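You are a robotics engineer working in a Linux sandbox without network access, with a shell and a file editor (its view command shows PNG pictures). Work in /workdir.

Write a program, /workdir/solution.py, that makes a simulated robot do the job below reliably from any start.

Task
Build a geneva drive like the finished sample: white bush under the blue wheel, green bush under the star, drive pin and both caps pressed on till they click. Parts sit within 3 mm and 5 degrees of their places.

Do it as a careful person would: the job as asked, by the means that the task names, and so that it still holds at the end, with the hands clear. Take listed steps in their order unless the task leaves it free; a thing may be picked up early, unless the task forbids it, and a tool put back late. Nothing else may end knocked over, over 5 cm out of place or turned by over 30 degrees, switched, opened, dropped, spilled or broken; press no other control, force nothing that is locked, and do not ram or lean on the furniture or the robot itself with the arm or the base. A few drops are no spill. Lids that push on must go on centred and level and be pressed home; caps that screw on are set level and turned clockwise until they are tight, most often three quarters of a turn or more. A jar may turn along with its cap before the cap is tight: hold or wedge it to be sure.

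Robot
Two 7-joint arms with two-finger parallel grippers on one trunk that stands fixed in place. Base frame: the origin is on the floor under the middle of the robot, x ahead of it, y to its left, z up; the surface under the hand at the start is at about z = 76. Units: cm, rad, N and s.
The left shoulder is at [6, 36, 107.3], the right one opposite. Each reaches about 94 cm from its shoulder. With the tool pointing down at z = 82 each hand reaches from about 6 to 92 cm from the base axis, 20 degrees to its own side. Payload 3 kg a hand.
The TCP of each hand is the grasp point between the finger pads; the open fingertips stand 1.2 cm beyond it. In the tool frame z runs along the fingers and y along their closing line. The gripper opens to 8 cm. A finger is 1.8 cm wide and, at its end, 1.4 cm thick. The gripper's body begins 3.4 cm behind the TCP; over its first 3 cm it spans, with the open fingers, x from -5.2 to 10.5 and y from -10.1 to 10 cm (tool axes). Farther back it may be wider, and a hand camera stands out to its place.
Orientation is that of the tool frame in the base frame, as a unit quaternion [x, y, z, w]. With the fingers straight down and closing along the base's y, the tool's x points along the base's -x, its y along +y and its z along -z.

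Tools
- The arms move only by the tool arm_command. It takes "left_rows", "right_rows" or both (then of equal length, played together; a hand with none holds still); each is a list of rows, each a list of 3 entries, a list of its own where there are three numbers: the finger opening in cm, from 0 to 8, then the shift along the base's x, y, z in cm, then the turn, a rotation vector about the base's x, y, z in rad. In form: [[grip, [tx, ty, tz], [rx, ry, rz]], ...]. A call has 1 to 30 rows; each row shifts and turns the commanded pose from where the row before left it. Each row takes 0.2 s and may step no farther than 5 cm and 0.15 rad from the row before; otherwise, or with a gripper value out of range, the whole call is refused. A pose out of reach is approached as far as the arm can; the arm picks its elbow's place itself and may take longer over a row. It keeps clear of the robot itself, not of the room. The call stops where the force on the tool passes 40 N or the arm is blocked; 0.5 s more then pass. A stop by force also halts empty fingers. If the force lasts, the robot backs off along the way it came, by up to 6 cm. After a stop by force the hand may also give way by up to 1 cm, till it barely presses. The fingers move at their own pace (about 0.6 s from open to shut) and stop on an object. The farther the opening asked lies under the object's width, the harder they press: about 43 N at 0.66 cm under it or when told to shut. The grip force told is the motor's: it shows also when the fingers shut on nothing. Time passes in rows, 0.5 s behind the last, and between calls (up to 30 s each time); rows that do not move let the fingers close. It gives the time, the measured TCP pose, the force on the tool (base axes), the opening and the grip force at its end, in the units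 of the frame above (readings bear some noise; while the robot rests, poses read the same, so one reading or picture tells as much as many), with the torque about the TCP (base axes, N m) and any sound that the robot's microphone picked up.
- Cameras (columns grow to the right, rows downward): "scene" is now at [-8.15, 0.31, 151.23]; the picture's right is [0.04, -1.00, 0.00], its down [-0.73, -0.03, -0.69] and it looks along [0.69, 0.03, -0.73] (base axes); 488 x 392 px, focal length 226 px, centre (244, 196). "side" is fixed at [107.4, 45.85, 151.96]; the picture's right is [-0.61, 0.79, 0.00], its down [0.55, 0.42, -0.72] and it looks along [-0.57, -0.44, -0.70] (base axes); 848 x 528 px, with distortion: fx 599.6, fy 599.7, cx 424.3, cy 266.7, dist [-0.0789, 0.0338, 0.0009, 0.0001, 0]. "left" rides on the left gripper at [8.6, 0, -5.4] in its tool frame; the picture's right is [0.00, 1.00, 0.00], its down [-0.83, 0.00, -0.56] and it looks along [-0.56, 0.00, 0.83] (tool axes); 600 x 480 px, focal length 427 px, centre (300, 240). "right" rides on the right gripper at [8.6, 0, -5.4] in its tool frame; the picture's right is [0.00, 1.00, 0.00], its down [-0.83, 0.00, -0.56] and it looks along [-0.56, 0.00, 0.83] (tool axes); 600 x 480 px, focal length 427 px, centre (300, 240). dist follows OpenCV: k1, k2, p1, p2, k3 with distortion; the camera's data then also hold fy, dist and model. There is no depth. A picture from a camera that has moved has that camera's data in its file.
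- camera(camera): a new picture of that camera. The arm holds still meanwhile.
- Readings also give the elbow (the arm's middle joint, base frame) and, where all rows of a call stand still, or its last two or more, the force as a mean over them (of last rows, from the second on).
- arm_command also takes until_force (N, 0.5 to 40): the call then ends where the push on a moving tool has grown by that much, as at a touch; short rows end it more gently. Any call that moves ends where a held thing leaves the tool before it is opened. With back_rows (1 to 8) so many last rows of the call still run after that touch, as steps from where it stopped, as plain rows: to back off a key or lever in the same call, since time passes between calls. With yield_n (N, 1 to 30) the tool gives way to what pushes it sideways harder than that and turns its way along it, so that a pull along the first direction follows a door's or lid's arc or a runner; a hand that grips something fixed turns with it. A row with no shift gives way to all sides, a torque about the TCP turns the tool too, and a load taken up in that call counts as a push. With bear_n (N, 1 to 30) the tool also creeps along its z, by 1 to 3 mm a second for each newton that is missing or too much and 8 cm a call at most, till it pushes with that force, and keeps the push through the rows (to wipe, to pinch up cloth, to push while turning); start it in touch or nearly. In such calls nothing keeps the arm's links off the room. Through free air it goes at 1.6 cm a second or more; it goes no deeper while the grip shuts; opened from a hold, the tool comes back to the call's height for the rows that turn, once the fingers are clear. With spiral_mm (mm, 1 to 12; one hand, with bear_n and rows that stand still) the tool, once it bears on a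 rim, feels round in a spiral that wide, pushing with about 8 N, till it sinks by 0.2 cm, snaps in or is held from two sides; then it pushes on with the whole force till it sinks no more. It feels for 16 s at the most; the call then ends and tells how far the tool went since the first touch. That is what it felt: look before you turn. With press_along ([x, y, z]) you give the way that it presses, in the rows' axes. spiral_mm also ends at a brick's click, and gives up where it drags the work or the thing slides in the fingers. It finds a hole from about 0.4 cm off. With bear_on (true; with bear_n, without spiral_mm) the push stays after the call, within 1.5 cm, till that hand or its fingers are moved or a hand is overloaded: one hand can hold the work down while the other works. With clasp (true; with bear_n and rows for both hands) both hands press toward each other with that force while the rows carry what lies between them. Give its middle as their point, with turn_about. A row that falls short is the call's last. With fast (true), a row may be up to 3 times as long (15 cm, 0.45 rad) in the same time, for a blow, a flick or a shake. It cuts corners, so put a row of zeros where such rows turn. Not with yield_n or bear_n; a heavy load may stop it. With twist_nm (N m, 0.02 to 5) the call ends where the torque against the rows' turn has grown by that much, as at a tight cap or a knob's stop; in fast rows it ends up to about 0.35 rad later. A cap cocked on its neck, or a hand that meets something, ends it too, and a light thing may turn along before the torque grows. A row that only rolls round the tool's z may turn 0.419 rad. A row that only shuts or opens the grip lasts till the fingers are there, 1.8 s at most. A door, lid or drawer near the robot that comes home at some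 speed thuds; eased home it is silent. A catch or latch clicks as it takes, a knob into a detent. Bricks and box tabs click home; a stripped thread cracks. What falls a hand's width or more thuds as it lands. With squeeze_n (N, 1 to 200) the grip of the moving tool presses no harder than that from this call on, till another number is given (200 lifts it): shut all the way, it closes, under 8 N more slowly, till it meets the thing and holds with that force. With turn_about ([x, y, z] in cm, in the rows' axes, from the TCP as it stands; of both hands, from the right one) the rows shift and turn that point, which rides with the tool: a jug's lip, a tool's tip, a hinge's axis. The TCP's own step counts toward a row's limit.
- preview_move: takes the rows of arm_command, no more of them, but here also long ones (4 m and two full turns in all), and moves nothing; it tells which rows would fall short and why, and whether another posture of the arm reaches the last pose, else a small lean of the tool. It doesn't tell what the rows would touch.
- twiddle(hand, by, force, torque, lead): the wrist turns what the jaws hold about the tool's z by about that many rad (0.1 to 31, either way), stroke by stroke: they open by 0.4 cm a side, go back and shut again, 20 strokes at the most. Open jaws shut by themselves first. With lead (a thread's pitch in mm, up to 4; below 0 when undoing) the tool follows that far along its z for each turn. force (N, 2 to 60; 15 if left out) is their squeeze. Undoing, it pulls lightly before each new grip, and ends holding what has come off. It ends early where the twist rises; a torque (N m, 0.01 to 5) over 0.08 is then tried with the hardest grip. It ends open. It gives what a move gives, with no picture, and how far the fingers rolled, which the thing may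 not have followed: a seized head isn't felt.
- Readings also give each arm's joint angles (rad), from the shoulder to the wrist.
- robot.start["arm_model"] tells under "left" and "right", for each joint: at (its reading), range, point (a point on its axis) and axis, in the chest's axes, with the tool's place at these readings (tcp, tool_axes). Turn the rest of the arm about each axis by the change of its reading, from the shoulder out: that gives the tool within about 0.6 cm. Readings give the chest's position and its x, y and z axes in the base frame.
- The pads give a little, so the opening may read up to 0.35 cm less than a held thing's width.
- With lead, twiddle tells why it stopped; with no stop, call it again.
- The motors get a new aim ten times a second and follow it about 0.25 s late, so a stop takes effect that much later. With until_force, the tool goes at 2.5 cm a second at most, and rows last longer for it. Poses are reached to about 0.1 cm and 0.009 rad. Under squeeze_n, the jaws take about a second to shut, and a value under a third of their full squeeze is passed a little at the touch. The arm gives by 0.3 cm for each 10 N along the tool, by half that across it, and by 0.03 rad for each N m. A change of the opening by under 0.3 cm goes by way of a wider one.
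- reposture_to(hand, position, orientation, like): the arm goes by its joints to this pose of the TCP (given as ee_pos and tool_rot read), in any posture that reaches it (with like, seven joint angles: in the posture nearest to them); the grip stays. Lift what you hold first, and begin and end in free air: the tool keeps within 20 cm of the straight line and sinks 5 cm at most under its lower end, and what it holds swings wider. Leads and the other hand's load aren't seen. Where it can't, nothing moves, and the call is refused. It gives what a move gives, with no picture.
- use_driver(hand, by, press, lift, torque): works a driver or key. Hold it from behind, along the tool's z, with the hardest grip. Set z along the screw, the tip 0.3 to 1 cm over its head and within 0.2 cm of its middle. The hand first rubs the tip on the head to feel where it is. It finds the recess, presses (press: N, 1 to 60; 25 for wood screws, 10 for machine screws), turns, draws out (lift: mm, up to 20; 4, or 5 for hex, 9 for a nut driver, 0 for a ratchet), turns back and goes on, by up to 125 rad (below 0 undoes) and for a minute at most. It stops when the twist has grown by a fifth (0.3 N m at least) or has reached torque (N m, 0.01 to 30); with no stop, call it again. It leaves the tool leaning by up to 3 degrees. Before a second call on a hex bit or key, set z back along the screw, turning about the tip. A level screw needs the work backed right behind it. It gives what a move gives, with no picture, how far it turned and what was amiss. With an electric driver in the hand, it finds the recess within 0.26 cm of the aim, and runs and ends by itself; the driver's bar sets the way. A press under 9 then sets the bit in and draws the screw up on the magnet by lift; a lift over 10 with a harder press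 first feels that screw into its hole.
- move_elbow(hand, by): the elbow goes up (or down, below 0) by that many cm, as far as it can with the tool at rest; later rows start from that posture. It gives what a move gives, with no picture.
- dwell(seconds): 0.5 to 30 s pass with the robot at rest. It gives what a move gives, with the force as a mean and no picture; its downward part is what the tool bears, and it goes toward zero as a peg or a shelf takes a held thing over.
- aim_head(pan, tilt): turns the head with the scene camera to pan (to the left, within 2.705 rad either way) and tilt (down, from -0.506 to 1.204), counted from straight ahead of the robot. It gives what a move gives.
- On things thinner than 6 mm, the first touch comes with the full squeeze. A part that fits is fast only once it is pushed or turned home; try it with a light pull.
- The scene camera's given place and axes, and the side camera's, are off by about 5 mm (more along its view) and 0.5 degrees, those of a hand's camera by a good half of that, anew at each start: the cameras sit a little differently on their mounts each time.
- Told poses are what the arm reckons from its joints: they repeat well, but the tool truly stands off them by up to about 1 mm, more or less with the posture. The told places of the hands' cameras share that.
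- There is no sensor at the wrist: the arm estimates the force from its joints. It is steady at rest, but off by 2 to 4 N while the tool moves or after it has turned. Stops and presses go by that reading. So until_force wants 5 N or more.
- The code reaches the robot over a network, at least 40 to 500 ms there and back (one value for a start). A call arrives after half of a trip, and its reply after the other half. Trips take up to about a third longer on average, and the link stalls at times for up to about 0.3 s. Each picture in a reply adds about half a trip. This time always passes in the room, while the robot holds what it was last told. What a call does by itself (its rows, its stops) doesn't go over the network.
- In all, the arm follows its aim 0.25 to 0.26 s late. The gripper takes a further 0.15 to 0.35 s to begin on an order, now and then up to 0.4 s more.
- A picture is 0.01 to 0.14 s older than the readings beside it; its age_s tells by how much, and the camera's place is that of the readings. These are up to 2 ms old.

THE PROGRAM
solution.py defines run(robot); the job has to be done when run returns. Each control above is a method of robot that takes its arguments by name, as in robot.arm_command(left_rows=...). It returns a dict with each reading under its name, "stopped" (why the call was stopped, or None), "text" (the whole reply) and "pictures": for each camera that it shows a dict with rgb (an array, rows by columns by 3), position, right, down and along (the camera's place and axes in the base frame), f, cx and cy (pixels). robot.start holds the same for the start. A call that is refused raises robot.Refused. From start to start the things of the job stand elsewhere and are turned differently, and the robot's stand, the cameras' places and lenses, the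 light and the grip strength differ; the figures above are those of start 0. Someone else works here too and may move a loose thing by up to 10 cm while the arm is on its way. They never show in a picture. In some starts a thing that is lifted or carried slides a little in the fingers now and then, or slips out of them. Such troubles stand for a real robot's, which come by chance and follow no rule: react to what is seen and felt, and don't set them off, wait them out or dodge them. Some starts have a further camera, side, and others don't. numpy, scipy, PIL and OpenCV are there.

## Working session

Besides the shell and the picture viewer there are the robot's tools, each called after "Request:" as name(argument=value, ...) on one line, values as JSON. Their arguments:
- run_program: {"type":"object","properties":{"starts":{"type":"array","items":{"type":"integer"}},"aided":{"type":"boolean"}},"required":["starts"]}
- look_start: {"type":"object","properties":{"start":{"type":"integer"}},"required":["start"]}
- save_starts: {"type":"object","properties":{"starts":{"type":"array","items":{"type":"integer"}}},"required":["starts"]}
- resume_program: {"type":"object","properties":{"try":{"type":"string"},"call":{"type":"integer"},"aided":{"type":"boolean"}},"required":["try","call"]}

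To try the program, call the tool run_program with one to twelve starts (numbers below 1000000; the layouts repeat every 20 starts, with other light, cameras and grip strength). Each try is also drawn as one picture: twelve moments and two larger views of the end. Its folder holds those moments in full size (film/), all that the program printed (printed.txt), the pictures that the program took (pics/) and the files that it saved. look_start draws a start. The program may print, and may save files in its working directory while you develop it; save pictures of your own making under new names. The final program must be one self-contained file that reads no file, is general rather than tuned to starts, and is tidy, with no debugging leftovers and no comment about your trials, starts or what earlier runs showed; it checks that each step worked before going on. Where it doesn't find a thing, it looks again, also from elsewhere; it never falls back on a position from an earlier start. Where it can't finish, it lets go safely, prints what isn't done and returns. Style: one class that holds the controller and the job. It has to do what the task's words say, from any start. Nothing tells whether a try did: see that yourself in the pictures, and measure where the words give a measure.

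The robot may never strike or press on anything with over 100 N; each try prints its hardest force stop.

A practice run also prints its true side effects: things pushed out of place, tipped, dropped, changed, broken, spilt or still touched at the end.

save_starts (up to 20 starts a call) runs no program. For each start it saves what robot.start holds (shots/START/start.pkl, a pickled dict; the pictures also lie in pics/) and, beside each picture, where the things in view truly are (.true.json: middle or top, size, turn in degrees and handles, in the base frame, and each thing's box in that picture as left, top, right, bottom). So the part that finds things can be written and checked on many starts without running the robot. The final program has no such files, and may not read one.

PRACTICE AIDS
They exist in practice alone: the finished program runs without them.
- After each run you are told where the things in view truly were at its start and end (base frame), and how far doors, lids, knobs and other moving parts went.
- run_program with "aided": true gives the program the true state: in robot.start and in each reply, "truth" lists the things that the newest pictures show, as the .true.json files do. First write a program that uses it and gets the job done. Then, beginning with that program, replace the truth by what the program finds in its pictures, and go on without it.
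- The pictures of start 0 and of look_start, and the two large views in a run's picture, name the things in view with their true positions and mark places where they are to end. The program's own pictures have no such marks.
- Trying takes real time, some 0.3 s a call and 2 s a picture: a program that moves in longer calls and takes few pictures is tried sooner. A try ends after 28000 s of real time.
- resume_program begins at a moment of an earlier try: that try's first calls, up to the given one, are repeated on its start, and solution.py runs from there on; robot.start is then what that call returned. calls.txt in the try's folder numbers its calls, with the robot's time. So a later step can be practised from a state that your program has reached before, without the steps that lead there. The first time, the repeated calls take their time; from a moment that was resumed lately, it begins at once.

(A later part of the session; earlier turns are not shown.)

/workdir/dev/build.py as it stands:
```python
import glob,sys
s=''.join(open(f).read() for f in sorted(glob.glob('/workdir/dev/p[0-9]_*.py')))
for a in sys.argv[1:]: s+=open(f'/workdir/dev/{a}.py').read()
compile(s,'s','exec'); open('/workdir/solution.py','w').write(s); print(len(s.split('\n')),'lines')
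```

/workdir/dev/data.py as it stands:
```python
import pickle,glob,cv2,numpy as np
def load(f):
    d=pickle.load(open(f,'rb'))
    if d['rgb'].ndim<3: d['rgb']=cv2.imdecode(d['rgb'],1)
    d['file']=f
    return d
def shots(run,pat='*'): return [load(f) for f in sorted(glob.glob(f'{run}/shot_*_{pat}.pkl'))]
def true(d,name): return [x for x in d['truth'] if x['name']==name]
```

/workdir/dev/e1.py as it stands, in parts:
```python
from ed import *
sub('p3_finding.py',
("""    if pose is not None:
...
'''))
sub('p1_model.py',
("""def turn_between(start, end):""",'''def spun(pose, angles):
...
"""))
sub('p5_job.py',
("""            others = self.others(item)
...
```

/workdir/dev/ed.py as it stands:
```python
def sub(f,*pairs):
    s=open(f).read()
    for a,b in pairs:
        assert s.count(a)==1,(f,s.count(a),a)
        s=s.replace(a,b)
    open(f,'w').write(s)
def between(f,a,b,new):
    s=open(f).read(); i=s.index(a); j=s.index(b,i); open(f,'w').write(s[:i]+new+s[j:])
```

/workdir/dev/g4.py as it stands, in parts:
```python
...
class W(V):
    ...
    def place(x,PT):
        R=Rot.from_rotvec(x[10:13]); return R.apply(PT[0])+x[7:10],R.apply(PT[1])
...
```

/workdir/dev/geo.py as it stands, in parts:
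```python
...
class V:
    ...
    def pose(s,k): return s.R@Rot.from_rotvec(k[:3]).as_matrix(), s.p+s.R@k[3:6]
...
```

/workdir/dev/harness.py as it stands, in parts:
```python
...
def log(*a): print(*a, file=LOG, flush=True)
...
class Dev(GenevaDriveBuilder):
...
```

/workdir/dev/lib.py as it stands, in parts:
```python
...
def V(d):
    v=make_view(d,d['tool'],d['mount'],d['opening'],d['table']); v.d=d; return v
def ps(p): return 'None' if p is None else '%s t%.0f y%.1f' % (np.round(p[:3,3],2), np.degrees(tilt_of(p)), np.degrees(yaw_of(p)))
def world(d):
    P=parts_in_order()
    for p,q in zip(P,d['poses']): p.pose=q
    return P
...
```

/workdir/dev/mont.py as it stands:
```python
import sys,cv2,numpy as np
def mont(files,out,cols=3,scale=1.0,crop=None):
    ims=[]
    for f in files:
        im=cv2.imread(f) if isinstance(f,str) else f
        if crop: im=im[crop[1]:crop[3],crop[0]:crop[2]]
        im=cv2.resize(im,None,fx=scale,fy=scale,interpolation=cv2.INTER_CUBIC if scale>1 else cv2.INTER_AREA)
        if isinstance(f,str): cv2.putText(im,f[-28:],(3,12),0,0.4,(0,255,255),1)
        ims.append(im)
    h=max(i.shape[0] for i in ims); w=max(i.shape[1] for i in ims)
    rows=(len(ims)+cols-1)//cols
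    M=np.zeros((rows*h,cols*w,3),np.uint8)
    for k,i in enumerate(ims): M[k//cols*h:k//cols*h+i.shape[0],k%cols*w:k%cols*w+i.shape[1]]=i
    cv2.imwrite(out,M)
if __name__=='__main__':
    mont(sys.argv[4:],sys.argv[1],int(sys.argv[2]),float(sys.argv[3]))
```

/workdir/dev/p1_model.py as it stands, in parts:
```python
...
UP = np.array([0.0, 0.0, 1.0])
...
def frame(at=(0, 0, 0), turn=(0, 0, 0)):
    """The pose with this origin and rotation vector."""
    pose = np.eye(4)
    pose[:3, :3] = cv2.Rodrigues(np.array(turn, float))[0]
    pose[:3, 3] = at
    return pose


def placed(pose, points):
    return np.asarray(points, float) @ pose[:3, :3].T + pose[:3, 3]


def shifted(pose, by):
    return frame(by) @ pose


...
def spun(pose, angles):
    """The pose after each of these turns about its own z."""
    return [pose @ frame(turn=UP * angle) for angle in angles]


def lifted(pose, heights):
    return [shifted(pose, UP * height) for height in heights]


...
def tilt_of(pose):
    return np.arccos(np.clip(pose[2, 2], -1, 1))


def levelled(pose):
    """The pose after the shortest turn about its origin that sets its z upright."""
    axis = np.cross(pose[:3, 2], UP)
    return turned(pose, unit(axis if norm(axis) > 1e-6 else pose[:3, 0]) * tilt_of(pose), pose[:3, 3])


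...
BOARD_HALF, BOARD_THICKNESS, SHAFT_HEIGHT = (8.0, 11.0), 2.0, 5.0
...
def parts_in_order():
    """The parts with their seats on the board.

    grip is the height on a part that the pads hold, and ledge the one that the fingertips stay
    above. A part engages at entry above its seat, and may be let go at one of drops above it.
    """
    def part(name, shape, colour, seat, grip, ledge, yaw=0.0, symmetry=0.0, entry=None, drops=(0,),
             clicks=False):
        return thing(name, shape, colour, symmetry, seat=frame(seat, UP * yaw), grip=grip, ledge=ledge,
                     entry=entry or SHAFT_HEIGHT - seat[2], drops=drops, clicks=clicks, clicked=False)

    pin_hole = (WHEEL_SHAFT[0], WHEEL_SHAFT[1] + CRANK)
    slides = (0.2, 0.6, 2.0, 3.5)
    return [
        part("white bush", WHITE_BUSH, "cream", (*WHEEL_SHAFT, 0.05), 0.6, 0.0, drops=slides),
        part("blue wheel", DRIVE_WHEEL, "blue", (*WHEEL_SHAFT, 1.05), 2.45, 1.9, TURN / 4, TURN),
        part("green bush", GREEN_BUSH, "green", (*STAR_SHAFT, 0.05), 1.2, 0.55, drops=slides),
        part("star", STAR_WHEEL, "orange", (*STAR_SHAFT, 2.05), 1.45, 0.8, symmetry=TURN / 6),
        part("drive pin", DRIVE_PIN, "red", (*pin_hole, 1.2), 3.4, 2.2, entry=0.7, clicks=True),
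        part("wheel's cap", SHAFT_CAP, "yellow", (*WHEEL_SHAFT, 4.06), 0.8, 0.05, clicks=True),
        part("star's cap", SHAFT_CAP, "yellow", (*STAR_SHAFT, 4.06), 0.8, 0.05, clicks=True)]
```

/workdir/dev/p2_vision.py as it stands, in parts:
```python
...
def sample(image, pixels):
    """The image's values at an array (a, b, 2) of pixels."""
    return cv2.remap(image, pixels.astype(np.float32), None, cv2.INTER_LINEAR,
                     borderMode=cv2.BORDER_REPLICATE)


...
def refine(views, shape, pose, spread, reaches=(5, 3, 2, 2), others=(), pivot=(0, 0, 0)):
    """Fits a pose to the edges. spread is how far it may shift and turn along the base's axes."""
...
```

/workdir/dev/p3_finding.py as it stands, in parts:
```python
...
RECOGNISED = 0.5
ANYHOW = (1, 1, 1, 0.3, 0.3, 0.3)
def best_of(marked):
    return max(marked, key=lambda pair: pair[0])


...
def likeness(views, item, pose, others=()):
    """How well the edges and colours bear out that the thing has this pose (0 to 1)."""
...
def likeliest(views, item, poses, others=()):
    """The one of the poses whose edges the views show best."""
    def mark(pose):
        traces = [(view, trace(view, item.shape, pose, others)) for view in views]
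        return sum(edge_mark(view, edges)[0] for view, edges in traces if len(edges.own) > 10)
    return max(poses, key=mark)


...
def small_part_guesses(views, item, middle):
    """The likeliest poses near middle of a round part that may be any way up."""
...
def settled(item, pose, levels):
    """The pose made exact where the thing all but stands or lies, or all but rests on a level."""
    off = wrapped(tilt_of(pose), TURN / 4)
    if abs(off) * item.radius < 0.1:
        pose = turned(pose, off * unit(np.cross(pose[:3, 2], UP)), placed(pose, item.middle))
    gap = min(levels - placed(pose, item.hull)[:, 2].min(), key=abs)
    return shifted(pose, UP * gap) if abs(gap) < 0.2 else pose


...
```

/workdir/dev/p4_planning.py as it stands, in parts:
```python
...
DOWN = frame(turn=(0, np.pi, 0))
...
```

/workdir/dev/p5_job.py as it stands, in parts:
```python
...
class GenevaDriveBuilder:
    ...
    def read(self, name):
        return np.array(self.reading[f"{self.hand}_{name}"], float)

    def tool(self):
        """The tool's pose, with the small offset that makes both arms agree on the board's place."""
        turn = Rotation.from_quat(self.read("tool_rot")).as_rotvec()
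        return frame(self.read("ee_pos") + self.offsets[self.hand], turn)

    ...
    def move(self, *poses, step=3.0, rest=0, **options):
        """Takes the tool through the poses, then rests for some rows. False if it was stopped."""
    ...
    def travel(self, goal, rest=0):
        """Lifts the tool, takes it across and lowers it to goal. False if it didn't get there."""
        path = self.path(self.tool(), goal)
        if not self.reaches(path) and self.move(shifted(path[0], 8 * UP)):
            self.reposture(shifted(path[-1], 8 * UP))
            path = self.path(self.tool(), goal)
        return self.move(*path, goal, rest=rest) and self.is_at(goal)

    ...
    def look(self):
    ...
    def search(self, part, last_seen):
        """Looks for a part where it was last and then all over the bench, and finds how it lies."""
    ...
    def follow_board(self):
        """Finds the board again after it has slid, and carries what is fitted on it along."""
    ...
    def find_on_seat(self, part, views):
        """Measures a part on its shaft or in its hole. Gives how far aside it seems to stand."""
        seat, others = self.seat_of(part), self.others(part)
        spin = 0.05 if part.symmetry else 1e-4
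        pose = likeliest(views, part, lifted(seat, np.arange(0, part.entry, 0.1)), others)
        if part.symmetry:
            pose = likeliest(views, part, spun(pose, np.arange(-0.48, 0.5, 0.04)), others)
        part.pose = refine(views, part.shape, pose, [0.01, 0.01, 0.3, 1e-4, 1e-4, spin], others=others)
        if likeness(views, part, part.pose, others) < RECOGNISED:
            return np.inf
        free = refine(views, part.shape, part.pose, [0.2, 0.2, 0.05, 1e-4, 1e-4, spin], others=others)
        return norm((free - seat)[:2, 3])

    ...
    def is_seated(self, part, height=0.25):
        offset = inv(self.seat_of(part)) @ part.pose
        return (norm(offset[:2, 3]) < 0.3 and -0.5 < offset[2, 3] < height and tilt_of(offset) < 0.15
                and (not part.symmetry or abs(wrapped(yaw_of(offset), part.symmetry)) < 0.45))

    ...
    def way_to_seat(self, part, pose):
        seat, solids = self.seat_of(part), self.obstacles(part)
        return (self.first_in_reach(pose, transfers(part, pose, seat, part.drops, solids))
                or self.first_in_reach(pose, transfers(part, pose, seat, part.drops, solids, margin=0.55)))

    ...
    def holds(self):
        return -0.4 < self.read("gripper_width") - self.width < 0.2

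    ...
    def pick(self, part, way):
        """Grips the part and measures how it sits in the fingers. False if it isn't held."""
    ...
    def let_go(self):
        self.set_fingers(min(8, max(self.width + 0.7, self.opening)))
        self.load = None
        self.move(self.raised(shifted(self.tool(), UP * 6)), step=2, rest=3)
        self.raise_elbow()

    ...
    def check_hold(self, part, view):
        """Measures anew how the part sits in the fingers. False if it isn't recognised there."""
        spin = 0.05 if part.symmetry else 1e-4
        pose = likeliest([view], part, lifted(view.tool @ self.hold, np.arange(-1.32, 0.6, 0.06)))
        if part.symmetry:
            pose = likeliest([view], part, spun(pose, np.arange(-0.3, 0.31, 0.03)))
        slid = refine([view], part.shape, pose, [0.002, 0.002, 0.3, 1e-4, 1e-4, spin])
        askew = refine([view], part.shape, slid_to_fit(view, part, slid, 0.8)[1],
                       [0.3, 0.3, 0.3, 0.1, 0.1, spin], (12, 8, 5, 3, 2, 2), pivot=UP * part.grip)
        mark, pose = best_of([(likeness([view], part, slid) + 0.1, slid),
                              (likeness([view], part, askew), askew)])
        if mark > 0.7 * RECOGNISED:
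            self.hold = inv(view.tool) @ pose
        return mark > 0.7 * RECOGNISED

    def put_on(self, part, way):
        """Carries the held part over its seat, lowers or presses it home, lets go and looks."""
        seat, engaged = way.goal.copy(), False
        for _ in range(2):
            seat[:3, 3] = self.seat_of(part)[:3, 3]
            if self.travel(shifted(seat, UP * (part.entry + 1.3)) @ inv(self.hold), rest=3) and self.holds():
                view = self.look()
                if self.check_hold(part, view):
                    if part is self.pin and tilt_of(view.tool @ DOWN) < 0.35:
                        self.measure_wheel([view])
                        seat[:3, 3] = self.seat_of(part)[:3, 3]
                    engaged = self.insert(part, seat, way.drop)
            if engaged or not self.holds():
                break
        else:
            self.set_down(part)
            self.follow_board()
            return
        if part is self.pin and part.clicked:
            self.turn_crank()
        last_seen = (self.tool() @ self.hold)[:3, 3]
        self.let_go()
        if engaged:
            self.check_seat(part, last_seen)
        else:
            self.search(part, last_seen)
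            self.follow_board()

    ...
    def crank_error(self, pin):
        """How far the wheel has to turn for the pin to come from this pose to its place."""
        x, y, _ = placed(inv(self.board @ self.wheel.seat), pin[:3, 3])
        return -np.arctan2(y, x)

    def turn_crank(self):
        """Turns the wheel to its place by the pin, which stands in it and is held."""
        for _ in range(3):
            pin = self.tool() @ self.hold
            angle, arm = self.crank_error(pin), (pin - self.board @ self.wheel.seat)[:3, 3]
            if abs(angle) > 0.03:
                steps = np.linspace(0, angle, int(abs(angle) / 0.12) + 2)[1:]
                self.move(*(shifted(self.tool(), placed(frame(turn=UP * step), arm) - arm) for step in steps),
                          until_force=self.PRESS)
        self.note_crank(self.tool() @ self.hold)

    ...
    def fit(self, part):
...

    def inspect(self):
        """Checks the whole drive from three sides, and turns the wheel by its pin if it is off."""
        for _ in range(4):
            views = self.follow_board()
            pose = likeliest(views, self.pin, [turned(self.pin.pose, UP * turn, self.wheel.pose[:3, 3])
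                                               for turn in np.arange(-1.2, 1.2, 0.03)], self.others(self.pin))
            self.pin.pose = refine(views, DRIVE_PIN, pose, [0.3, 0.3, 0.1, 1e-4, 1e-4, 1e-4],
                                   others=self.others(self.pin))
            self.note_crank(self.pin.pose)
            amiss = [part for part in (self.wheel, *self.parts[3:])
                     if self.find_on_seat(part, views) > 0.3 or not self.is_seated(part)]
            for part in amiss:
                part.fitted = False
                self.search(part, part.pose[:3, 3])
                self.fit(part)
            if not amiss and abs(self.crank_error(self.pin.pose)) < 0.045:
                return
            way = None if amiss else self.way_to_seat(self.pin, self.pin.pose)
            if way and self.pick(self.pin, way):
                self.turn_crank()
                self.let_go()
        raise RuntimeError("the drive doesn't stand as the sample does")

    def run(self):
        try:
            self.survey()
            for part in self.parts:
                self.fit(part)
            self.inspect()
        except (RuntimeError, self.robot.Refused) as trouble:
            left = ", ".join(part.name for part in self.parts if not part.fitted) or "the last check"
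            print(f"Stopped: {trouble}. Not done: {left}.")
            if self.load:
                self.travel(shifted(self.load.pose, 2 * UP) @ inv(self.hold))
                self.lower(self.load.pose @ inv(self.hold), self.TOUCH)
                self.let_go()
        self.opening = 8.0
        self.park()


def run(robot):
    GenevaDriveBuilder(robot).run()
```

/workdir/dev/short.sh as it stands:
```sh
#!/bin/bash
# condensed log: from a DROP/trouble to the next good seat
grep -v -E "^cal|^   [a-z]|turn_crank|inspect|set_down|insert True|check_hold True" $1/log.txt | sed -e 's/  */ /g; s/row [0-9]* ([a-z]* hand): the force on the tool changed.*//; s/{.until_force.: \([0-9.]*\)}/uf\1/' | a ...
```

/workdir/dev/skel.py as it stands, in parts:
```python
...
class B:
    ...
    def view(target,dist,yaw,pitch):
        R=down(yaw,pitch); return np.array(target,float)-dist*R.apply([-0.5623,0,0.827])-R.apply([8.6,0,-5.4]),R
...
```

```bash
cd /workdir/dev; for d in ../runs/012_*; do echo $d; bash short.sh $d 130; done
```

```text
../runs/012_start108
 #221 t359 l search [55.71 19.87 79.17] t0 y-3.5 L [0.82, 0.6]
 #234 t385 l measure_wheel [55.8 16.55 79.04] t0 y95.2 L []
 #234 t385 l follow_board [55. 12.05 78.02] t0 y0.1 L []
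 #234 t385 l find_on_seat 0.0 [55.79 16.55 79.05] t0 y95.2 off [ 0. -0. -0.03] L [0.82]
 #247 t418 l search [55.73 19.86 79.19] t0 y4.1 L [0.84, 0.68]
 #250 t428 r way_to_seat drive pin cpu56 r 0.7 leans 0.00 0.00 goal t0 drop 0 w1.7 L []
 #260 t444 r pick True [55.82 19.89 79.19] t0 y4.2 hold [-0.07 0.01 0.22] w 1.63 f 21 L [0.05, 0.62]
 #263 t447 r measure_wheel [55.83 16.57 79.05] t0 y95.0 L []
 #266 452.5 uf16 [55.52, 20.02, 83.0] F [-0.8, -0.4, -3.1] w 1.63 
 #267 454.7 uf19 [55.62, 20.04, 82.77] F [-0.6, 0.5, -1.4] w 1.63 
 #268 456.7 uf19 [55.55, 20.01, 82.75] F [1.5, 0.9, 0.9] w 1.63 
 #272 t461 r find_on_seat 0.09 [55.54 20.05 79.15] t0 y0.1 off [ 0.01 -0. -0.08] L [0.69]
 #292 t494 r push_home [55.68 20.16 79.11] t0 y0.7 L []
 #305 t522 r measure_wheel [55.91 16.67 79.04] t0 y93.8 L []
 #305 t522 r follow_board [55.17 12.17 78.02] t0 y0.6 L []
 #305 t522 r find_on_seat 0.02 [55.91 16.68 79.02] t0 y94.0 off [-0.01 -0. -0.05] L [0.77]
../runs/012_start109
 #125 215.6 {} [70.41, -21.77, 87.03] F [0.4, -0.9, 0.6] w 0.0 row 9 (right hand): the held thing left the tool; the commanded 
 #139 t240 r search [ 70.12 -28.99 76.06] t0 y12.6 L [0.89, 0.89]
 #151 t267 r measure_wheel [70.81 -3.42 79.1 ] t0 y90.4 L []
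 #151 t267 r follow_board [69.99 -7.94 78.06] t0 y0.0 L []
 #152 t267 r way_to_seat star cpu28 r 0.1 leans 0.00 0.00 goal t0 drop 0 w2.2 L []
 #161 t287 r pick True [ 70.06 -29.04 76.05] t0 y12.5 hold [ 0.01 -0.01 0.77] w 2.07 f 41 L [0.17, 0.84]
 #170 t301 r find_on_seat 0.03 [ 70.79 -10.44 80.08] t0 y0.0 off [-0. -0. -0.03] L [0.87]
../runs/012_start110
../runs/012_start111
../runs/012_start112
../runs/012_start113
 #77 t119 r pick False [ 52.81 -31.37 75.98] t0 y-164.3 L [0.37, 0.9]
 #78 t119 r way_to_seat blue wheel cpu12 r 0.6 leans 0.00 0.00 goal t0 drop 0 w1.6 L []
 #87 t131 r pick True [ 52.8 -31.38 75.97] t0 y-164.5 hold [-0.04 0.02 0.83] w 1.58 f 22 L [0.17, 0.85]
 #96 t145 r find_on_seat 0.03 [70.7 1.57 78.95] t0 y90.4 off [-0.01 0. -0.08] L [0.84]
../runs/012_start114
../runs/012_start115
 #61 t124 r pick False [46.88 -7.85 76.09] t0 y0.0 L [0.05, 0.88]
 #64 t135 l way_to_seat white bush cpu12 l 3.5 leans 0.00 0.00 goal t0 drop 0.6 w2.2 L []
 #73 t154 l pick True [46.85 -7.81 76.09] t0 y-0.1 hold [-0.06 0. 0.77] w 2.11 f 33 L [0.24, 0.55]
 #79 164.6 uf11 [65.84, 1.47, 84.19] F [-0.5, -1.8, 0.3] w 2.11 
 #83 t172 l find_on_seat 0.01 [65.88 1.36 78.29] t0 y-0.2 off [ 0. -0. 0.15] L [0.57]
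../runs/012_start116
 #107 176.9 {} [62.44, -6.37, 86.69] F [0.2, 0.9, -0.8] w 0.0 thud row 11 (left hand): the held thing left the tool; the commanded
 #125 t211 r search [ 56.69 -16.3 77.14] t90 y2.1 L [0.84, 0.84]
 #138 t235 r measure_wheel [65.76 1.49 79.1 ] t0 y90.3 L []
 #138 t235 r follow_board [64.96 -3. 78.04] t0 y0.2 L []
 #141 t256 l way_to_table green bush cpu34 l 3.2 leans 0.00 0.02 goal t90 drop 0.4 w2.0 L []
 #151 t272 l pick True [ 56.59 -16.35 77.13] t90 y2.4 hold [-0.37 0.31 0.3 ] w 1.97 f 33 L [0.13, 0.82]
 #154 278.8 uf11 [47.81, 3.26, 78.69] F [-0.7, -0.1, 0.1] w 1.94 
 #155 280.0 uf11 [47.88, 3.31, 78.7] F [-0.2, 1.0, 1.4] w 1.94 
 #171 t306 l search [46.85 3.03 77.14] t90 y-2.5 L [0.86, 0.86]
 #172 t306 l way_to_table green bush cpu50 l 5.0 leans 0.67 0.46 goal t26 drop 0.4 w2.2 L []
 #182 t336 l pick True [46.82 3.01 77.13] t90 y-4.0 hold [ 0.04 -0.03 0.74] w 2.11 f 34 L [0.03, 0.77]
 #200 t367 l search [47.95 3.33 76.04] t0 y4.0 L [0.9, 0.9]
 #201 t367 l way_to_seat green bush cpu55 l 0.8 leans 0.00 0.00 goal t0 drop 0.6 w2.2 L []
 #210 t386 l pick True [47.86 3.33 76.03] t0 y4.0 hold [-0.03 -0. 0.66] w 2.13 f 34 L [0.37, 0.92]
 #216 393.5 uf11 [65.8, -5.48, 84.64] F [0.0, -1.2, -0.7] w 2.13 
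 #220 t400 l find_on_seat 0.01 [65.77 -5.5 78.08] t0 y0.2 off [ 0. 0. -0.] L [0.64]
 #235 t426 r check_hold False [65.79 -5.57 84.33] t0 y59.9 hold [-0.01 -0.01 0.83] L [0.21, 0.29]
 #238 t428 r check_hold False [65.76 -5.53 84.31] t0 y60.4 hold [-0.01 -0.01 0.83] L [0.2, 0.29]
 #256 t459 r search [ 69.13 -25.41 76.04] t0 y10.1 L [0.9, 0.9]
 #268 t482 r measure_wheel [65.78 1.48 79.09] t0 y90.5 L []
 #268 t482 r follow_board [65. -3.01 78.04] t0 y0.4 L []
 #269 t482 r way_to_seat star cpu68 r 0.1 leans 0.00 0.00 goal t0 drop 0 w2.2 L []
 #278 t502 r pick True [ 69.14 -25.49 76.03] t0 y10.1 hold [ 0.05 -0. 0.79] w 2.11 f 34 L [0.25, 0.84]
 #287 t514 r find_on_seat 0.01 [65.81 -5.51 80.08] t0 y0.3 off [-0. -0. -0.01] L [0.89]
 #313 t555 l pick False [72.53 10.93 76.04] t0 y0.0 L [0.0, 0.86]
 #314 t555 l way_to_seat wheel's cap cpu74 l 7.7 leans 0.30 0.30 goal t0 drop 0 w1.8 L []
 #323 t568 l pick True [72.56 10.99 76.04] t0 y-0.1 hold [-0. 0. 0.84] w 1.70 f 34 L [0.66, 0.84]
 #329 577.6 uf16 [65.89, 1.3, 83.79] F [1.1, 1.3, -0.2] w 1.7 snap 
 #332 t582 l find_on_seat 0.02 [65.77 1.5 81.98] t0 y0.4 off [ 0. 0. -0.12] L [0.91]
../runs/012_start117
../runs/012_start118
 #112 t188 r search [ 47.76 -10.05 76.07] t0 y8.4 L [0.91, 0.91]
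 #112 t188 r pick False [ 47.76 -10.05 76.07] t0 y8.4 L []
 #113 t188 r way_to_seat green bush cpu21 r 0.8 leans 0.00 0.00 goal t0 drop 0.6 w2.2 L []
 #122 t207 r pick True [ 47.73 -10.09 76.07] t0 y8.4 hold [-0.01 -0.01 0.72] w 2.11 f 31 L [0.26, 0.91]
 #131 t221 r find_on_seat 0.05 [65.88 4.39 78.13] t0 y0.0 off [ 0.01 -0. 0.01] L [0.69]
 #143 241.5 {} [65.87, 4.39, 86.61] F [0.2, 1.4, -0.4] w 0.0 row 16 (right hand): the held thing left the tool; the commanded
 #157 t265 r search [65.92 4.44 80.75] t2 y12.2 L [0.88, 0.88]
 #170 t291 r measure_wheel [65.93 11.41 79.18] t0 y88.8 L []
 #170 t291 r follow_board [65.12 6.88 78.07] t0 y-0.2 L []
 #171 t291 r way_to_seat star cpu36 r 0.1 leans 0.04 0.00 goal t0 drop 0 w2.2 L []
 #180 t312 r pick True [65.94 4.46 80.76] t2 y12.1 hold [-0.01 -0.01 0.76] w 2.09 f 30 L [0.1, 0.87]
 #189 t324 r find_on_seat 0.07 [65.9 4.38 79.99] t0 y-0.4 off [-0.01 0. -0.13] L [0.85]
../runs/012_start119
 #105 t208 r pick False [37.54 -0.77 75.98] t0 y0.0 L [0.0, 0.91]
 #108 t219 l way_to_seat green bush cpu21 l 0.8 leans 0.00 0.00 goal t0 drop 0.6 w2.2 L []
 #117 t236 l pick True [37.51 -0.69 75.98] t0 y-0.0 hold [0.02 0.01 0.71] w 2.15 f 24 L [0.14, 0.88]
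 #126 t252 l find_on_seat 0.02 [55.81 4.49 78.11] t0 y0.0 off [0. 0. 0.08] L [0.68]
```

```bash
cd /workdir/runs; grep -n "" 012_start108/log.txt | sed -n '30,80p' | sed 's/  */ /g; s/row [0-9]* ([a-z]* hand): the force on the tool changed.*//' | cut -c1-170; grep -E "^cal" 012_start1{08,15,18}/log.txt; sed -n 11,22p 012_start115/log.txt | cut -c1-150; grep -B2 -A1 "#235 t426" 012_start116/log.txt
```

```text
30: #127 t205 l insert True off [-0.06 -0.05 0.01] L []
31: #130 t209 l find_on_seat 0.05 [55.78 9.52 80.03] t0 y0.3 off [-0.01 -0. -0.04] L [0.84]
32: #131 t209 l way_to_seat drive pin cpu24 l 0.2 leans 0.00 0.00 goal t0 drop 0 w1.7 L []
33: #140 t222 l pick True [59.44 26.92 76.02] t0 y-0.1 hold [ 0. -0. 0.17] w 1.65 f 21 L [0.23, 0.78]
34: #143 t225 l check_hold True [55.52 19.92 81.45] t0 y-9.9 hold [ 0. -0. 0.16] L [0.28, 0.29]
35: #143 t225 l measure_wheel [55.78 16.5 78.98] t0 y89.4 L []
36: #144 228.2 {'until_force': 11} [56.08, 19.92, 85.0] F [0.4, 0.3, 2.5] w 1.58 
37: #145 229.5 {'until_force': 11} [56.09, 19.89, 85.0] F [-0.6, -0.4, 2.3] w 1.58 
38: #146 230.7 {'until_force': 11} [56.1, 19.9, 84.98] F [0.3, 1.2, 2.3] w 1.58 
39: #147 231.9 {'until_force': 11} [56.1, 19.93, 84.95] F [-0.1, 1.9, 3.1] w 1.6 
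40: #148 234.2 {'until_force': 16} [56.08, 19.77, 84.27] F [-0.4, -0.1, 3.3] w 1.58 snap 
41: #148 t234 l insert True off [ 0.21 -0.17 1.4 ] L []
42: #149 t235 l turn_crank [55.78 16.52 79.07] t0 y91.3 L []
43: #152 t239 l find_on_seat 0.11 [55.7 20.01 79.41] t0 y0.1 off [-0. -0. 0.18] L [0.62]
44: #153 t239 l way_to_seat wheel's cap cpu26 l 3.1 leans 0.00 0.00 goal t0 drop 0 w1.8 L []
45: #162 t251 l pick True [48.32 27.31 76.02] t0 y-0.0 hold [ 0. -0. 0.57] w 1.73 f 22 L [0.04, 0.92]
46: #165 t255 l check_hold True [55.88 16.53 84.37] t0 y-19.8 hold [ 0. -0. 0.58] L [0.8, 0.81]
47: #168 259.8 {'until_force': 16} [55.81, 16.51, 83.52] F [-0.2, -0.6, -2.5] w 1.75 snap 
48: #168 t260 l insert True off [-0.05 0.06 -0.02] L []
49: #171 t264 l find_on_seat 0.02 [55.78 16.52 82.01] t0 y0.1 off [-0. 0. -0.08] L [0.91]
50: #174 t269 r way_to_seat star's cap cpu28 r 3.0 leans 0.00 0.00 goal t0 drop 0 w1.8 L []
51: #183 t284 r pick True [41.08 1.23 76.02] t0 y0.0 hold [ 0.05 -0.01 0.65] w 1.73 f 21 L [0.16, 0.89]
52: #186 t288 r check_hold True [55.74 9.56 84.24] t0 y-10.0 hold [ 0.05 -0.01 0.71] L [0.79, 0.79]
53: #189 293.0 {'until_force': 16} [55.79, 9.48, 83.65] F [-0.6, -0.9, 0.5] w 1.72 snap 
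54: #189 t293 r insert True off [-0.02 -0.09 0.05] L []
55: #192 t297 r find_on_seat 0.05 [55.79 9.51 82.07] t0 y0.1 off [ 0. -0. -0.01] L [0.8]
56: #204 t317 r measure_wheel [55.83 16.53 79.07] t0 y95.1 L []
57: #204 t317 r follow_board [55.03 12.05 78.02] t0 y0.0 L []
58: #204 t317 r find_on_seat 0.01 [55.83 16.54 79.04] t0 y94.9 off [ 0. -0. -0.03] L [0.77]
59: #204 t317 r find_on_seat 0.04 [55.82 9.53 80.09] t0 y0.1 off [-0. -0.02 0.02] L [0.85]
60: #204 t317 r find_on_seat inf [55.53 20.03 79.2 ] t0 y0.0 off [-0. -0. -0.03] L [0.24]
61: #204 t317 r find_on_seat 0.01 [55.82 16.55 82.01] t0 y0.0 off [-0. 0. -0.07] L [0.87]
62: #204 t317 r find_on_seat 0.02 [55.82 9.54 82.07] t0 y0.0 off [-0.01 -0. -0.01] L [0.8]
63: #221 t359 l search [55.71 19.87 79.17] t0 y-3.5 L [0.82, 0.6]
64: #234 t385 l measure_wheel [55.8 16.55 79.04] t0 y95.2 L []
65: #234 t385 l follow_board [55. 12.05 78.02] t0 y0.1 L []
66: #234 t385 l find_on_seat 0.0 [55.79 16.55 79.05] t0 y95.2 off [ 0. -0. -0.03] L [0.82]
67: #234 t385 l find_on_seat 0.04 [55.8 9.53 80.07] t0 y0.2 off [ 0. -0.02 -0. ] L [0.87]
68: #234 t385 l find_on_seat inf [55.49 20.05 79.64] t0 y0.1 off [0.01 0.01 0.41] L [0.34]
69: #234 t385 l find_on_seat 0.01 [55.79 16.55 82.03] t0 y0.1 off [-0.01 -0. -0.05] L [0.92]
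70: #234 t385 l find_on_seat 0.02 [55.8 9.54 82.06] t0 y0.1 off [-0. -0.01 -0.02] L [0.85]
71: #247 t418 l search [55.73 19.86 79.19] t0 y4.1 L [0.84, 0.68]
72: #250 t428 r way_to_seat drive pin cpu56 r 0.7 leans 0.00 0.00 goal t0 drop 0 w1.7 L []
73: #260 t444 r pick True [55.82 19.89 79.19] t0 y4.2 hold [-0.07 0.01 0.22] w 1.63 f 21 L [0.05, 0.62]
74: #263 t447 r check_hold True [55.43 20.02 81.23] t0 y9.9 hold [-0.07 0.01 0.22] L [0.62, 0.71]
75: #263 t447 r measure_wheel [55.83 16.57 79.05] t0 y95.0 L []
76: #266 452.5 {'until_force': 16} [55.52, 20.02, 83.0] F [-0.8, -0.4, -3.1] w 1.63 
77: #267 454.7 {'until_force': 19} [55.62, 20.04, 82.77] F [-0.6, 0.5, -1.4] w 1.63 
78: #268 456.7 {'until_force': 19} [55.55, 20.01, 82.75] F [1.5, 0.9, 0.9] w 1.63 
79: #269 t457 r check_hold True [55.6 20.1 79.13] t1 y10.4 hold [-0.07 0.01 0.22] L [0.44, 0.48]
80: #269 t457 r insert True off [ 0.07 0.04 -0.09] L []
012_start108/log.txt:cal [54.99 12.02 78.02] t0 y0.1 0.27 [ 8.67 -0.13 -5.44]
012_start108/log.txt:cal [55.07 11.95 78.1 ] t0 y0.1 0.19 [ 8.53 -0.13 -5.25]
012_start115/log.txt:cal [65.06 -3.14 78.1 ] t0 y-0.2 0.3 [ 8.65 -0.03 -5.18]
012_start115/log.txt:cal [65.04 -3.05 78.05] t0 y0.1 0.31 [ 8.99  0.18 -5.34]
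012_start118/log.txt:cal [65.07  6.89 78.07] t0 y0.0 0.14 [ 8.68 -0.06 -5.14]
012_start118/log.txt:cal [65.    6.94 78.02] t0 y-0.0 0.3 [ 8.83  0.16 -5.74]
   pin rest [71.1  16.86 76.1 ] t0 y0.0 L [0.63, 0.8]
 #56 t113 r way_to_seat  white bush cpu8 r 3.5 leans 0.00 0.00 goal t0 drop 0.6 w2.2 L []
 #61 t124 r pick False [46.88 -7.85 76.09] t0 y0.0 L [0.05, 0.88]
 #64 t135 l way_to_seat  white bush cpu12 l 3.5 leans 0.00 0.00 goal t0 drop 0.6 w2.2 L []
 #73 t154 l pick True [46.85 -7.81 76.09] t0 y-0.1 hold [-0.06  0.    0.77] w 2.11 f 33 L [0.24, 0.55]
 #76 t159 l check_hold True [65.83  1.36 84.44] t0 y19.7 hold [-0.06  0.    0.77] L [0.62, 0.63]
    #79 164.6 {'until_force': 11} [65.84, 1.47, 84.19] F [-0.5, -1.8, 0.3] w 2.11  row 5 (left hand): the force on the tool changed by as much as w
 #80 t168 l insert True off [ 0.02 -0.03  0.67] L []
 #83 t172 l find_on_seat 0.01 [65.88  1.36 78.29] t0 y-0.2 off [ 0.   -0.    0.15] L [0.57]
 #84 t172 l way_to_seat  blue wheel cpu15 l 0.5 leans 0.00 0.00 goal t0 drop 0 w1.6 L []
 #93 t189 l pick True [ 50.89 -22.41  76.08] t0 y6.5 hold [-0.04  0.01  0.94] w 1.55 f 33 L [0.22, 0.85]
 #96 t196 l check_hold True [65.86  1.23 84.33] t0 y86.2 hold [-0.04  0.01  0.99] L [0.86, 0.85]
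 #223 t408 r way_to_seat  star cpu58 r 0.1 leans 0.00 0.00 goal t0 drop 0 w2.2 L []
 #232 t422 r pick True [ 69.08 -25.45  76.03] t0 y14.9 hold [-0.01 -0.01  0.83] w 2.13 f 34 L [0.21, 0.89]
 #235 t426 r check_hold False [65.79 -5.57 84.33] t0 y59.9 hold [-0.01 -0.01  0.83] L [0.21, 0.29]
 #238 t428 r check_hold False [65.76 -5.53 84.31] t0 y60.4 hold [-0.01 -0.01  0.83] L [0.2, 0.29]
```

```bash
cd /workdir/dev; cat > t12.py <<'E'
from lib import *
import sys
ims=[]
for a in sys.argv[1:]:
    r,n=a.split(':'); f=glob.glob('../runs/%s/shot_%03d_*.pkl'%(r,int(n)))[0]
    d=load(f); im=np.ascontiguousarray(d['rgb'][...,::-1]); cv2.putText(im,a,(3,14),0,0.5,(0,255,255),1); ims.append(im)
mont(ims,'m.png',3 if len(ims)>4 else 2,1.0 if len(ims)<=4 else 0.85)
E
ls ../runs/012_start108 | grep -E "shot_(19|20)"; python t12.py 012_start108:{140,143,152,204,263} 012_start116:235
```

```text
shot_192_check_seat.pkl
shot_195_follow_board.pkl
shot_198_follow_board.pkl
shot_201_follow_board.pkl
shot_204_follow_board.pkl
```

View /workdir/dev/m.png

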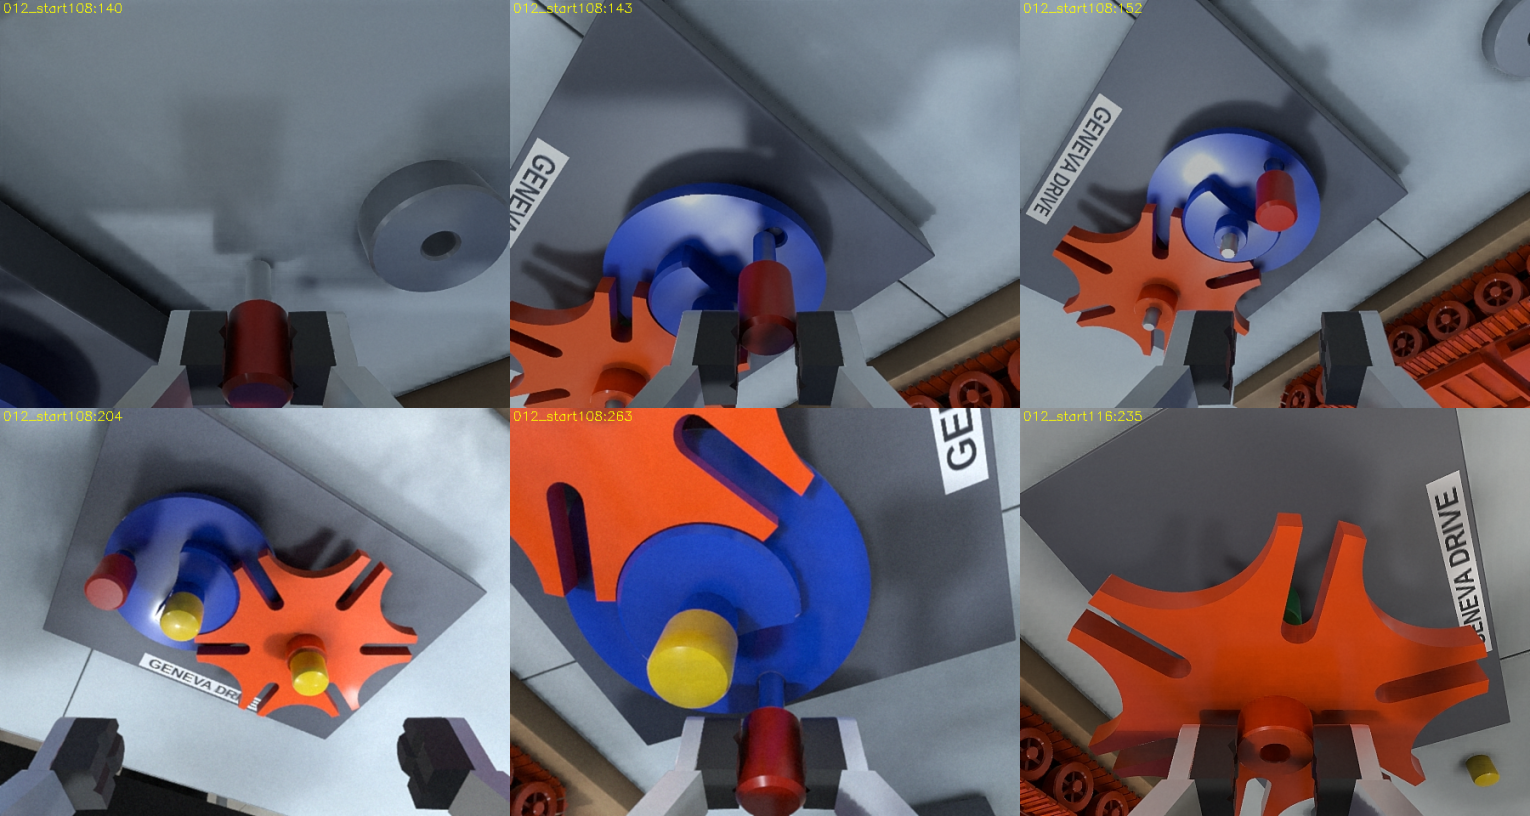

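```bash
cd /workdir/dev; export OMP_NUM_THREADS=1 OPENBLAS_NUM_THREADS=1; cat > t13.py <<'E'
from lib import *
import sys
for r in sys.argv[1:]:
  for rd in sorted(glob.glob('../runs/'+r)):
    F=sorted(glob.glob(rd+'/shot_*_follow_board.pkl'))
    for i in range(0,len(F),4):
        D=[load(f) for f in F[i+1:i+4]]
        if len(D)<3: continue
        P=world(D[-1]); pin=P[4]; wh=P[1]
        if pin.pose is None or pin.pose[2,3]<78.9: continue
        vs=[V(d) for d in D]
        oth=lambda p:[q for q in P if q is not p and q.pose is not None]
        w=refine(vs,wh.shape,likeliest(vs,wh,spun(wh.pose,np.arange(-.3,.3,.03)),oth(wh)),[.3,.3,.3,.1,.1,.1],(8,5,3,2,2),oth(wh))
        g=small_part_guesses(vs,pin,placed(pin.pose,pin.middle))+[pin.pose]
        m,p=best_of((likeness(vs,pin,q,oth(pin)),q) for q in [refine(vs,pin.shape,x,ANYHOW,(5,3,2,2),oth(pin),pin.middle) for x in g[:3]+g[-1:]])
        print(F[i][8:-17],'wheel',ps(w),'hole',np.round(placed(w,(3.5,0,0))[:2],2),'| pin L%.2f'%m,np.round(p[:3,3],2),'tilt %.1f'%np.degrees(tilt_of(p)),'head-hole',np.round(placed(p,pin.middle)[:2]-placed(w,(3.5,0,0))[:2],2))
E
python t13.py '012_*' '011_*'
```

```text
012_start108/shot_195 wheel [55.83 16.54 79.03] t0 y94.9 hole [55.53 20.03] | pin L0.82 [55.44 20.03 79.21] tilt 5.8 head-hole [ 0.22 -0.11]
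012_start108/shot_224 wheel [55.8  16.55 79.04] t0 y94.9 hole [55.5  20.04] | pin L0.86 [55.44 20.07 79.22] tilt 5.6 head-hole [ 0.21 -0.12]
012_start108/shot_282 wheel [55.91 16.69 79.01] t0 y93.6 hole [55.69 20.18] | pin L0.81 [55.74 20.08 79.15] tilt 1.1 head-hole [-0.01 -0.11]
012_start108/shot_296 wheel [55.91 16.67 79.03] t0 y93.8 hole [55.67 20.16] | pin L0.82 [55.67 20.15 79.14] tilt 1.3 head-hole [-0.01 -0.09]
012_start108/shot_321 wheel [55.92 16.67 79.04] t0 y92.0 hole [55.8  20.17] | pin L0.82 [55.76 20.17 79.17] tilt 2.1 head-hole [-0.02 -0.11]
012_start109/shot_231 wheel [70.83 -3.36 79.05] t0 y92.2 hole [70.7   0.14] | pin L0.83 [70.74  0.15 79.22] tilt 0.5 head-hole [ 0.02 -0.01]
012_start110/shot_193 wheel [65.87 11.47 79.04] t0 y89.1 hole [65.92 14.97] | pin L0.85 [65.89 15.04 79.18] tilt 1.8 head-hole [-0.02 -0.03]
012_start111/shot_192 wheel [65.82 -3.39 79.05] t0 y88.6 hole [65.91  0.11] | pin L0.83 [65.89  0.11 79.19] tilt 0.5 head-hole [0.01 0.02]
012_start112/shot_200 wheel [55.88 -3.55 79.  ] t0 y90.8 hole [55.83 -0.05] | pin L0.84 [55.86 -0.03 79.13] tilt 0.7 head-hole [ 0.03 -0.02]
012_start113/shot_202 wheel [70.74  1.6  78.98] t0 y89.1 hole [70.8  5.1] | pin L0.83 [70.76  5.1  79.12] tilt 1.0 head-hole [-0.   -0.05]
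012_start114/shot_202 wheel [60.8   6.51 79.04] t1 y88.9 hole [60.87 10.01] | pin L0.85 [60.85  9.97 79.16] tilt 0.7 head-hole [ 0.01 -0.  ]
012_start115/shot_206 wheel [65.93  1.34 79.09] t0 y92.0 hole [65.81  4.84] | pin L0.83 [65.78  4.88 79.22] tilt 0.6 head-hole [-0.    0.02]
012_start116/shot_354 wheel [65.76  1.46 79.07] t0 y91.5 hole [65.67  4.96] | pin L0.83 [65.61  5.01 79.22] tilt 1.5 head-hole [-0.02 -0.02]
012_start117/shot_196 wheel [75.92  6.45 78.91] t0 y92.1 hole [75.79  9.95] | pin L0.84 [75.77  9.97 79.06] tilt 1.4 head-hole [-0.   -0.05]
012_start118/shot_257 wheel [65.95 11.36 79.07] t0 y89.9 hole [65.96 14.86] | pin L0.87 [65.94 14.86 79.21] tilt 1.3 head-hole [ 0.01 -0.06]
012_start119/shot_213 wheel [55.86 11.47 79.02] t0 y92.6 hole [55.7  14.97] | pin L0.84 [55.67 14.96 79.14] tilt 0.5 head-hole [-0.03 -0.03]
012_start119/shot_238 wheel [55.89 11.5  79.02] t0 y89.8 hole [55.91 15.  ] | pin L0.84 [55.89 15.   79.15] tilt 0.7 head-hole [ 0.02 -0.03]
011_start100/shot_199 wheel [70.95 16.44 79.03] t0 y91.2 hole [70.87 19.94] | pin L0.83 [70.82 19.96 79.16] tilt 0.9 head-hole [-0.01 -0.  ]
011_start101/shot_197 wheel [60.89  6.43 79.05] t0 y89.4 hole [60.93  9.93] | pin L0.84 [60.87  9.95 79.17] tilt 0.9 head-hole [-0.01 -0.  ]
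011_start102/shot_195 wheel [65.85  6.43 79.02] t0 y92.2 hole [65.71  9.92] | pin L0.86 [65.67  9.97 79.17] tilt 1.7 head-hole [-0.02 -0.04]
011_start103/shot_197 wheel [60.88  1.47 79.04] t0 y90.3 hole [60.86  4.97] | pin L0.82 [60.84  4.97 79.17] tilt 0.7 head-hole [-0.01 -0.04]
011_start104/shot_202 wheel [60.97 16.47 79.01] t0 y91.6 hole [60.87 19.97] | pin L0.82 [60.74 19.97 79.14] tilt 1.3 head-hole [-0.06 -0.02]
011_start105/shot_215 wheel [70.78 -3.45 79.  ] t0 y92.0 hole [70.66  0.05] | pin L0.83 [70.67  0.09 79.15] tilt 1.0 head-hole [ 0.   -0.01]
011_start106/shot_199 wheel [71.05  1.3  79.03] t0 y91.5 hole [70.96  4.8 ] | pin L0.83 [70.95  4.79 79.16] tilt 0.6 head-hole [-0.01 -0.04]
011_start106/shot_213 wheel [71.05  1.31 79.04] t0 y91.4 hole [70.96  4.81] | pin L0.82 [70.99  4.83 79.17] tilt 0.9 head-hole [-0.   -0.03]
011_start107/shot_193 wheel [65.8  -3.48 79.13] t0 y89.7 hole [65.82  0.02] | pin L0.84 [65.78  0.1  79.28] tilt 2.1 head-hole [-0.05 -0.04]
```

```bash
cd /workdir/dev; cat > e2.py <<'E'
from ed import *
sub('p1_model.py',
("""                     entry=entry or SHAFT_HEIGHT - seat[2], drops=drops, clicks=clicks, clicked=False)
""","""                     slack=max(1.1, shape[-1].heights[-1] - ledge), entry=entry or SHAFT_HEIGHT - seat[2],
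                     drops=drops, clicks=clicks, clicked=False)
"""),
("""    grip is the height on a part that the pads hold, and ledge the one that the fingertips stay
    above. A part engages at entry above its seat, and may be let go at one of drops above it.
""","""    grip is the height on a part that the pads hold, ledge the one that the fingertips stay above,
    and slack the farthest that it can slide in them. A part engages at entry above its seat, and
    may be let go at one of drops above it.
"""))
sub('p3_finding.py',("if abs(off) * item.radius < 0.1:","if abs(off) * max(item.radius, item.height / 2) < 0.1:"))
sub('p5_job.py',
("""        pose = likeliest([view], part, lifted(view.tool @ self.hold, np.arange(-1.32, 0.6, 0.06)))
""","""        pose = likeliest([view], part, lifted(view.tool @ self.hold, np.arange(0.6, -part.slack, -0.06)))
"""),
("""        if mark > 0.7 * RECOGNISED:
            self.hold = inv(view.tool) @ pose
        return mark > 0.7 * RECOGNISED
""","""        recognised = mark > RECOGNISED * (1.1 if tilt_of(view.tool @ DOWN) < 0.35 else 0.7)
        if recognised:
            self.hold = inv(view.tool) @ pose
        return recognised
"""),
("""            if self.travel(shifted(seat, UP * (part.entry + 1.3)) @ inv(self.hold), rest=3) and self.holds():
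""","""            over = shifted(seat, UP * (part.entry + part.slack + 0.2))
            if self.travel(over @ inv(self.hold), rest=3) and self.holds():
"""),
("""        spin = 0.05 if part.symmetry else 1e-4
        pose = likeliest(views, part, lifted(seat,""","""        spin = 0.05 if part.symmetry else 1e-4
        lean = 0.1 if part is self.pin and len(views) > 1 else 1e-4
        pose = likeliest(views, part, lifted(seat,"""),
("""        part.pose = refine(views, part.shape, pose, [0.01, 0.01, 0.3, 1e-4, 1e-4, spin], others=others)
""","""        part.pose = refine(views, part.shape, pose, [0.01, 0.01, 0.3, lean, lean, spin], (7, 4, 2, 2), others)
"""),
('''        """Turns the wheel to its place by the pin, which stands in it and is held."""
''','''        """Sets the pin, which stands in the wheel and is held, upright and turns it to its place."""
        self.move(levelled(self.tool() @ self.hold) @ inv(self.hold), until_force=self.PRESS)
'''))
between('p5_job.py','    def inspect(self):','    def run(self):','''    def inspect(self):
        """Checks the whole drive from three sides, and sets the pin right if it leans or is off."""
        for _ in range(4):
            views = self.follow_board()
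            amiss = [part for part in (self.wheel, *self.parts[3:])
                     if self.find_on_seat(part, views) > 0.3 or not self.is_seated(part)]
            for part in amiss:
                part.fitted = False
                self.search(part, part.pose[:3, 3])
                self.fit(part)
            if not amiss and max(abs(self.crank_error(self.pin.pose)), tilt_of(self.pin.pose)) < 0.045:
                return
            way = None if amiss else self.way_to_seat(self.pin, self.pin.pose)
            if way and self.pick(self.pin, way):
                self.turn_crank()
                self.let_go()
        raise RuntimeError("the drive doesn't stand as the sample does")

''')
E
python e2.py; cat > mkresume.py <<'E'
# usage: mkresume.py run call 'python statements'  -> x6.py restores the builder's state at that call
from lib import *
import sys,re
rd='../runs/'+sys.argv[1]; n=int(sys.argv[2])
F=[f for f in sorted(glob.glob(rd+'/shot_*.pkl')) if int(f.split('shot_')[1][:3])<=n]
M={}
for f in F[::-1]:
    d=load(f); M.setdefault(d['hand'],d['mount'])
    if len(M)==2: break
d=load(F[-1]); L=open(rd+'/log.txt').read()
c=[np.array(x.split(),float) for x in re.findall(r'^cal \[(.*?)\]',L,re.M)]
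smp=np.array(re.search(r'sample \[(.*?)\]',L).group(1).split(),float); rest=np.array(re.search(r'pin rest \[(.*?)\]',L).group(1).split(),float)
A=lambda a:'None' if a is None else 'np.array(%r)'%np.round(a,6).tolist()
open('x6.py','w').write('''
# ---- resume
def _survey(s):
    s.board=%s; s.table=%r; s.offsets['left']=%s; s.hold=%s
    for p,q in zip(s.parts,[%s]): p.pose=q
    s.sample=frame(%s); s.pin_rest.pose=frame(%s); s.sample_parts=parts_in_order()
    for p in s.sample_parts: p.pose=s.sample@p.seat
    for h,m in (('left',%s),('right',%s)):
        s.hand=h; s.look(); s.mounts[h].true[:]=m
    s.hand=%r; s.reading=s.robot.dwell(seconds=0.5)
    for p in s.parts:
        if p.pose is not None and s.is_seated(p): p.fitted=True; p.clicked=p.clicks
    %s
Dev.survey=_survey
'''%(A(d['board']),float(d['table']),A(c[0]-c[-1]),A(d['hold']),','.join(A(p) for p in d['poses']),A(smp),A(rest),A(M['left']),A(M['right']),d['hand'],sys.argv[3] if len(sys.argv)>3 else 'pass'))
E
python mkresume.py 012_start108 192; python build.py harness x6; sed -n 190,194p ../runs/012_start108/calls.txt
```

```text
1500 lines
190 294.5 s arm_command
191 296.6 s arm_command
192 296.8 s camera
193 297.2 s preview_move
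194 301.3 s arm_command
```

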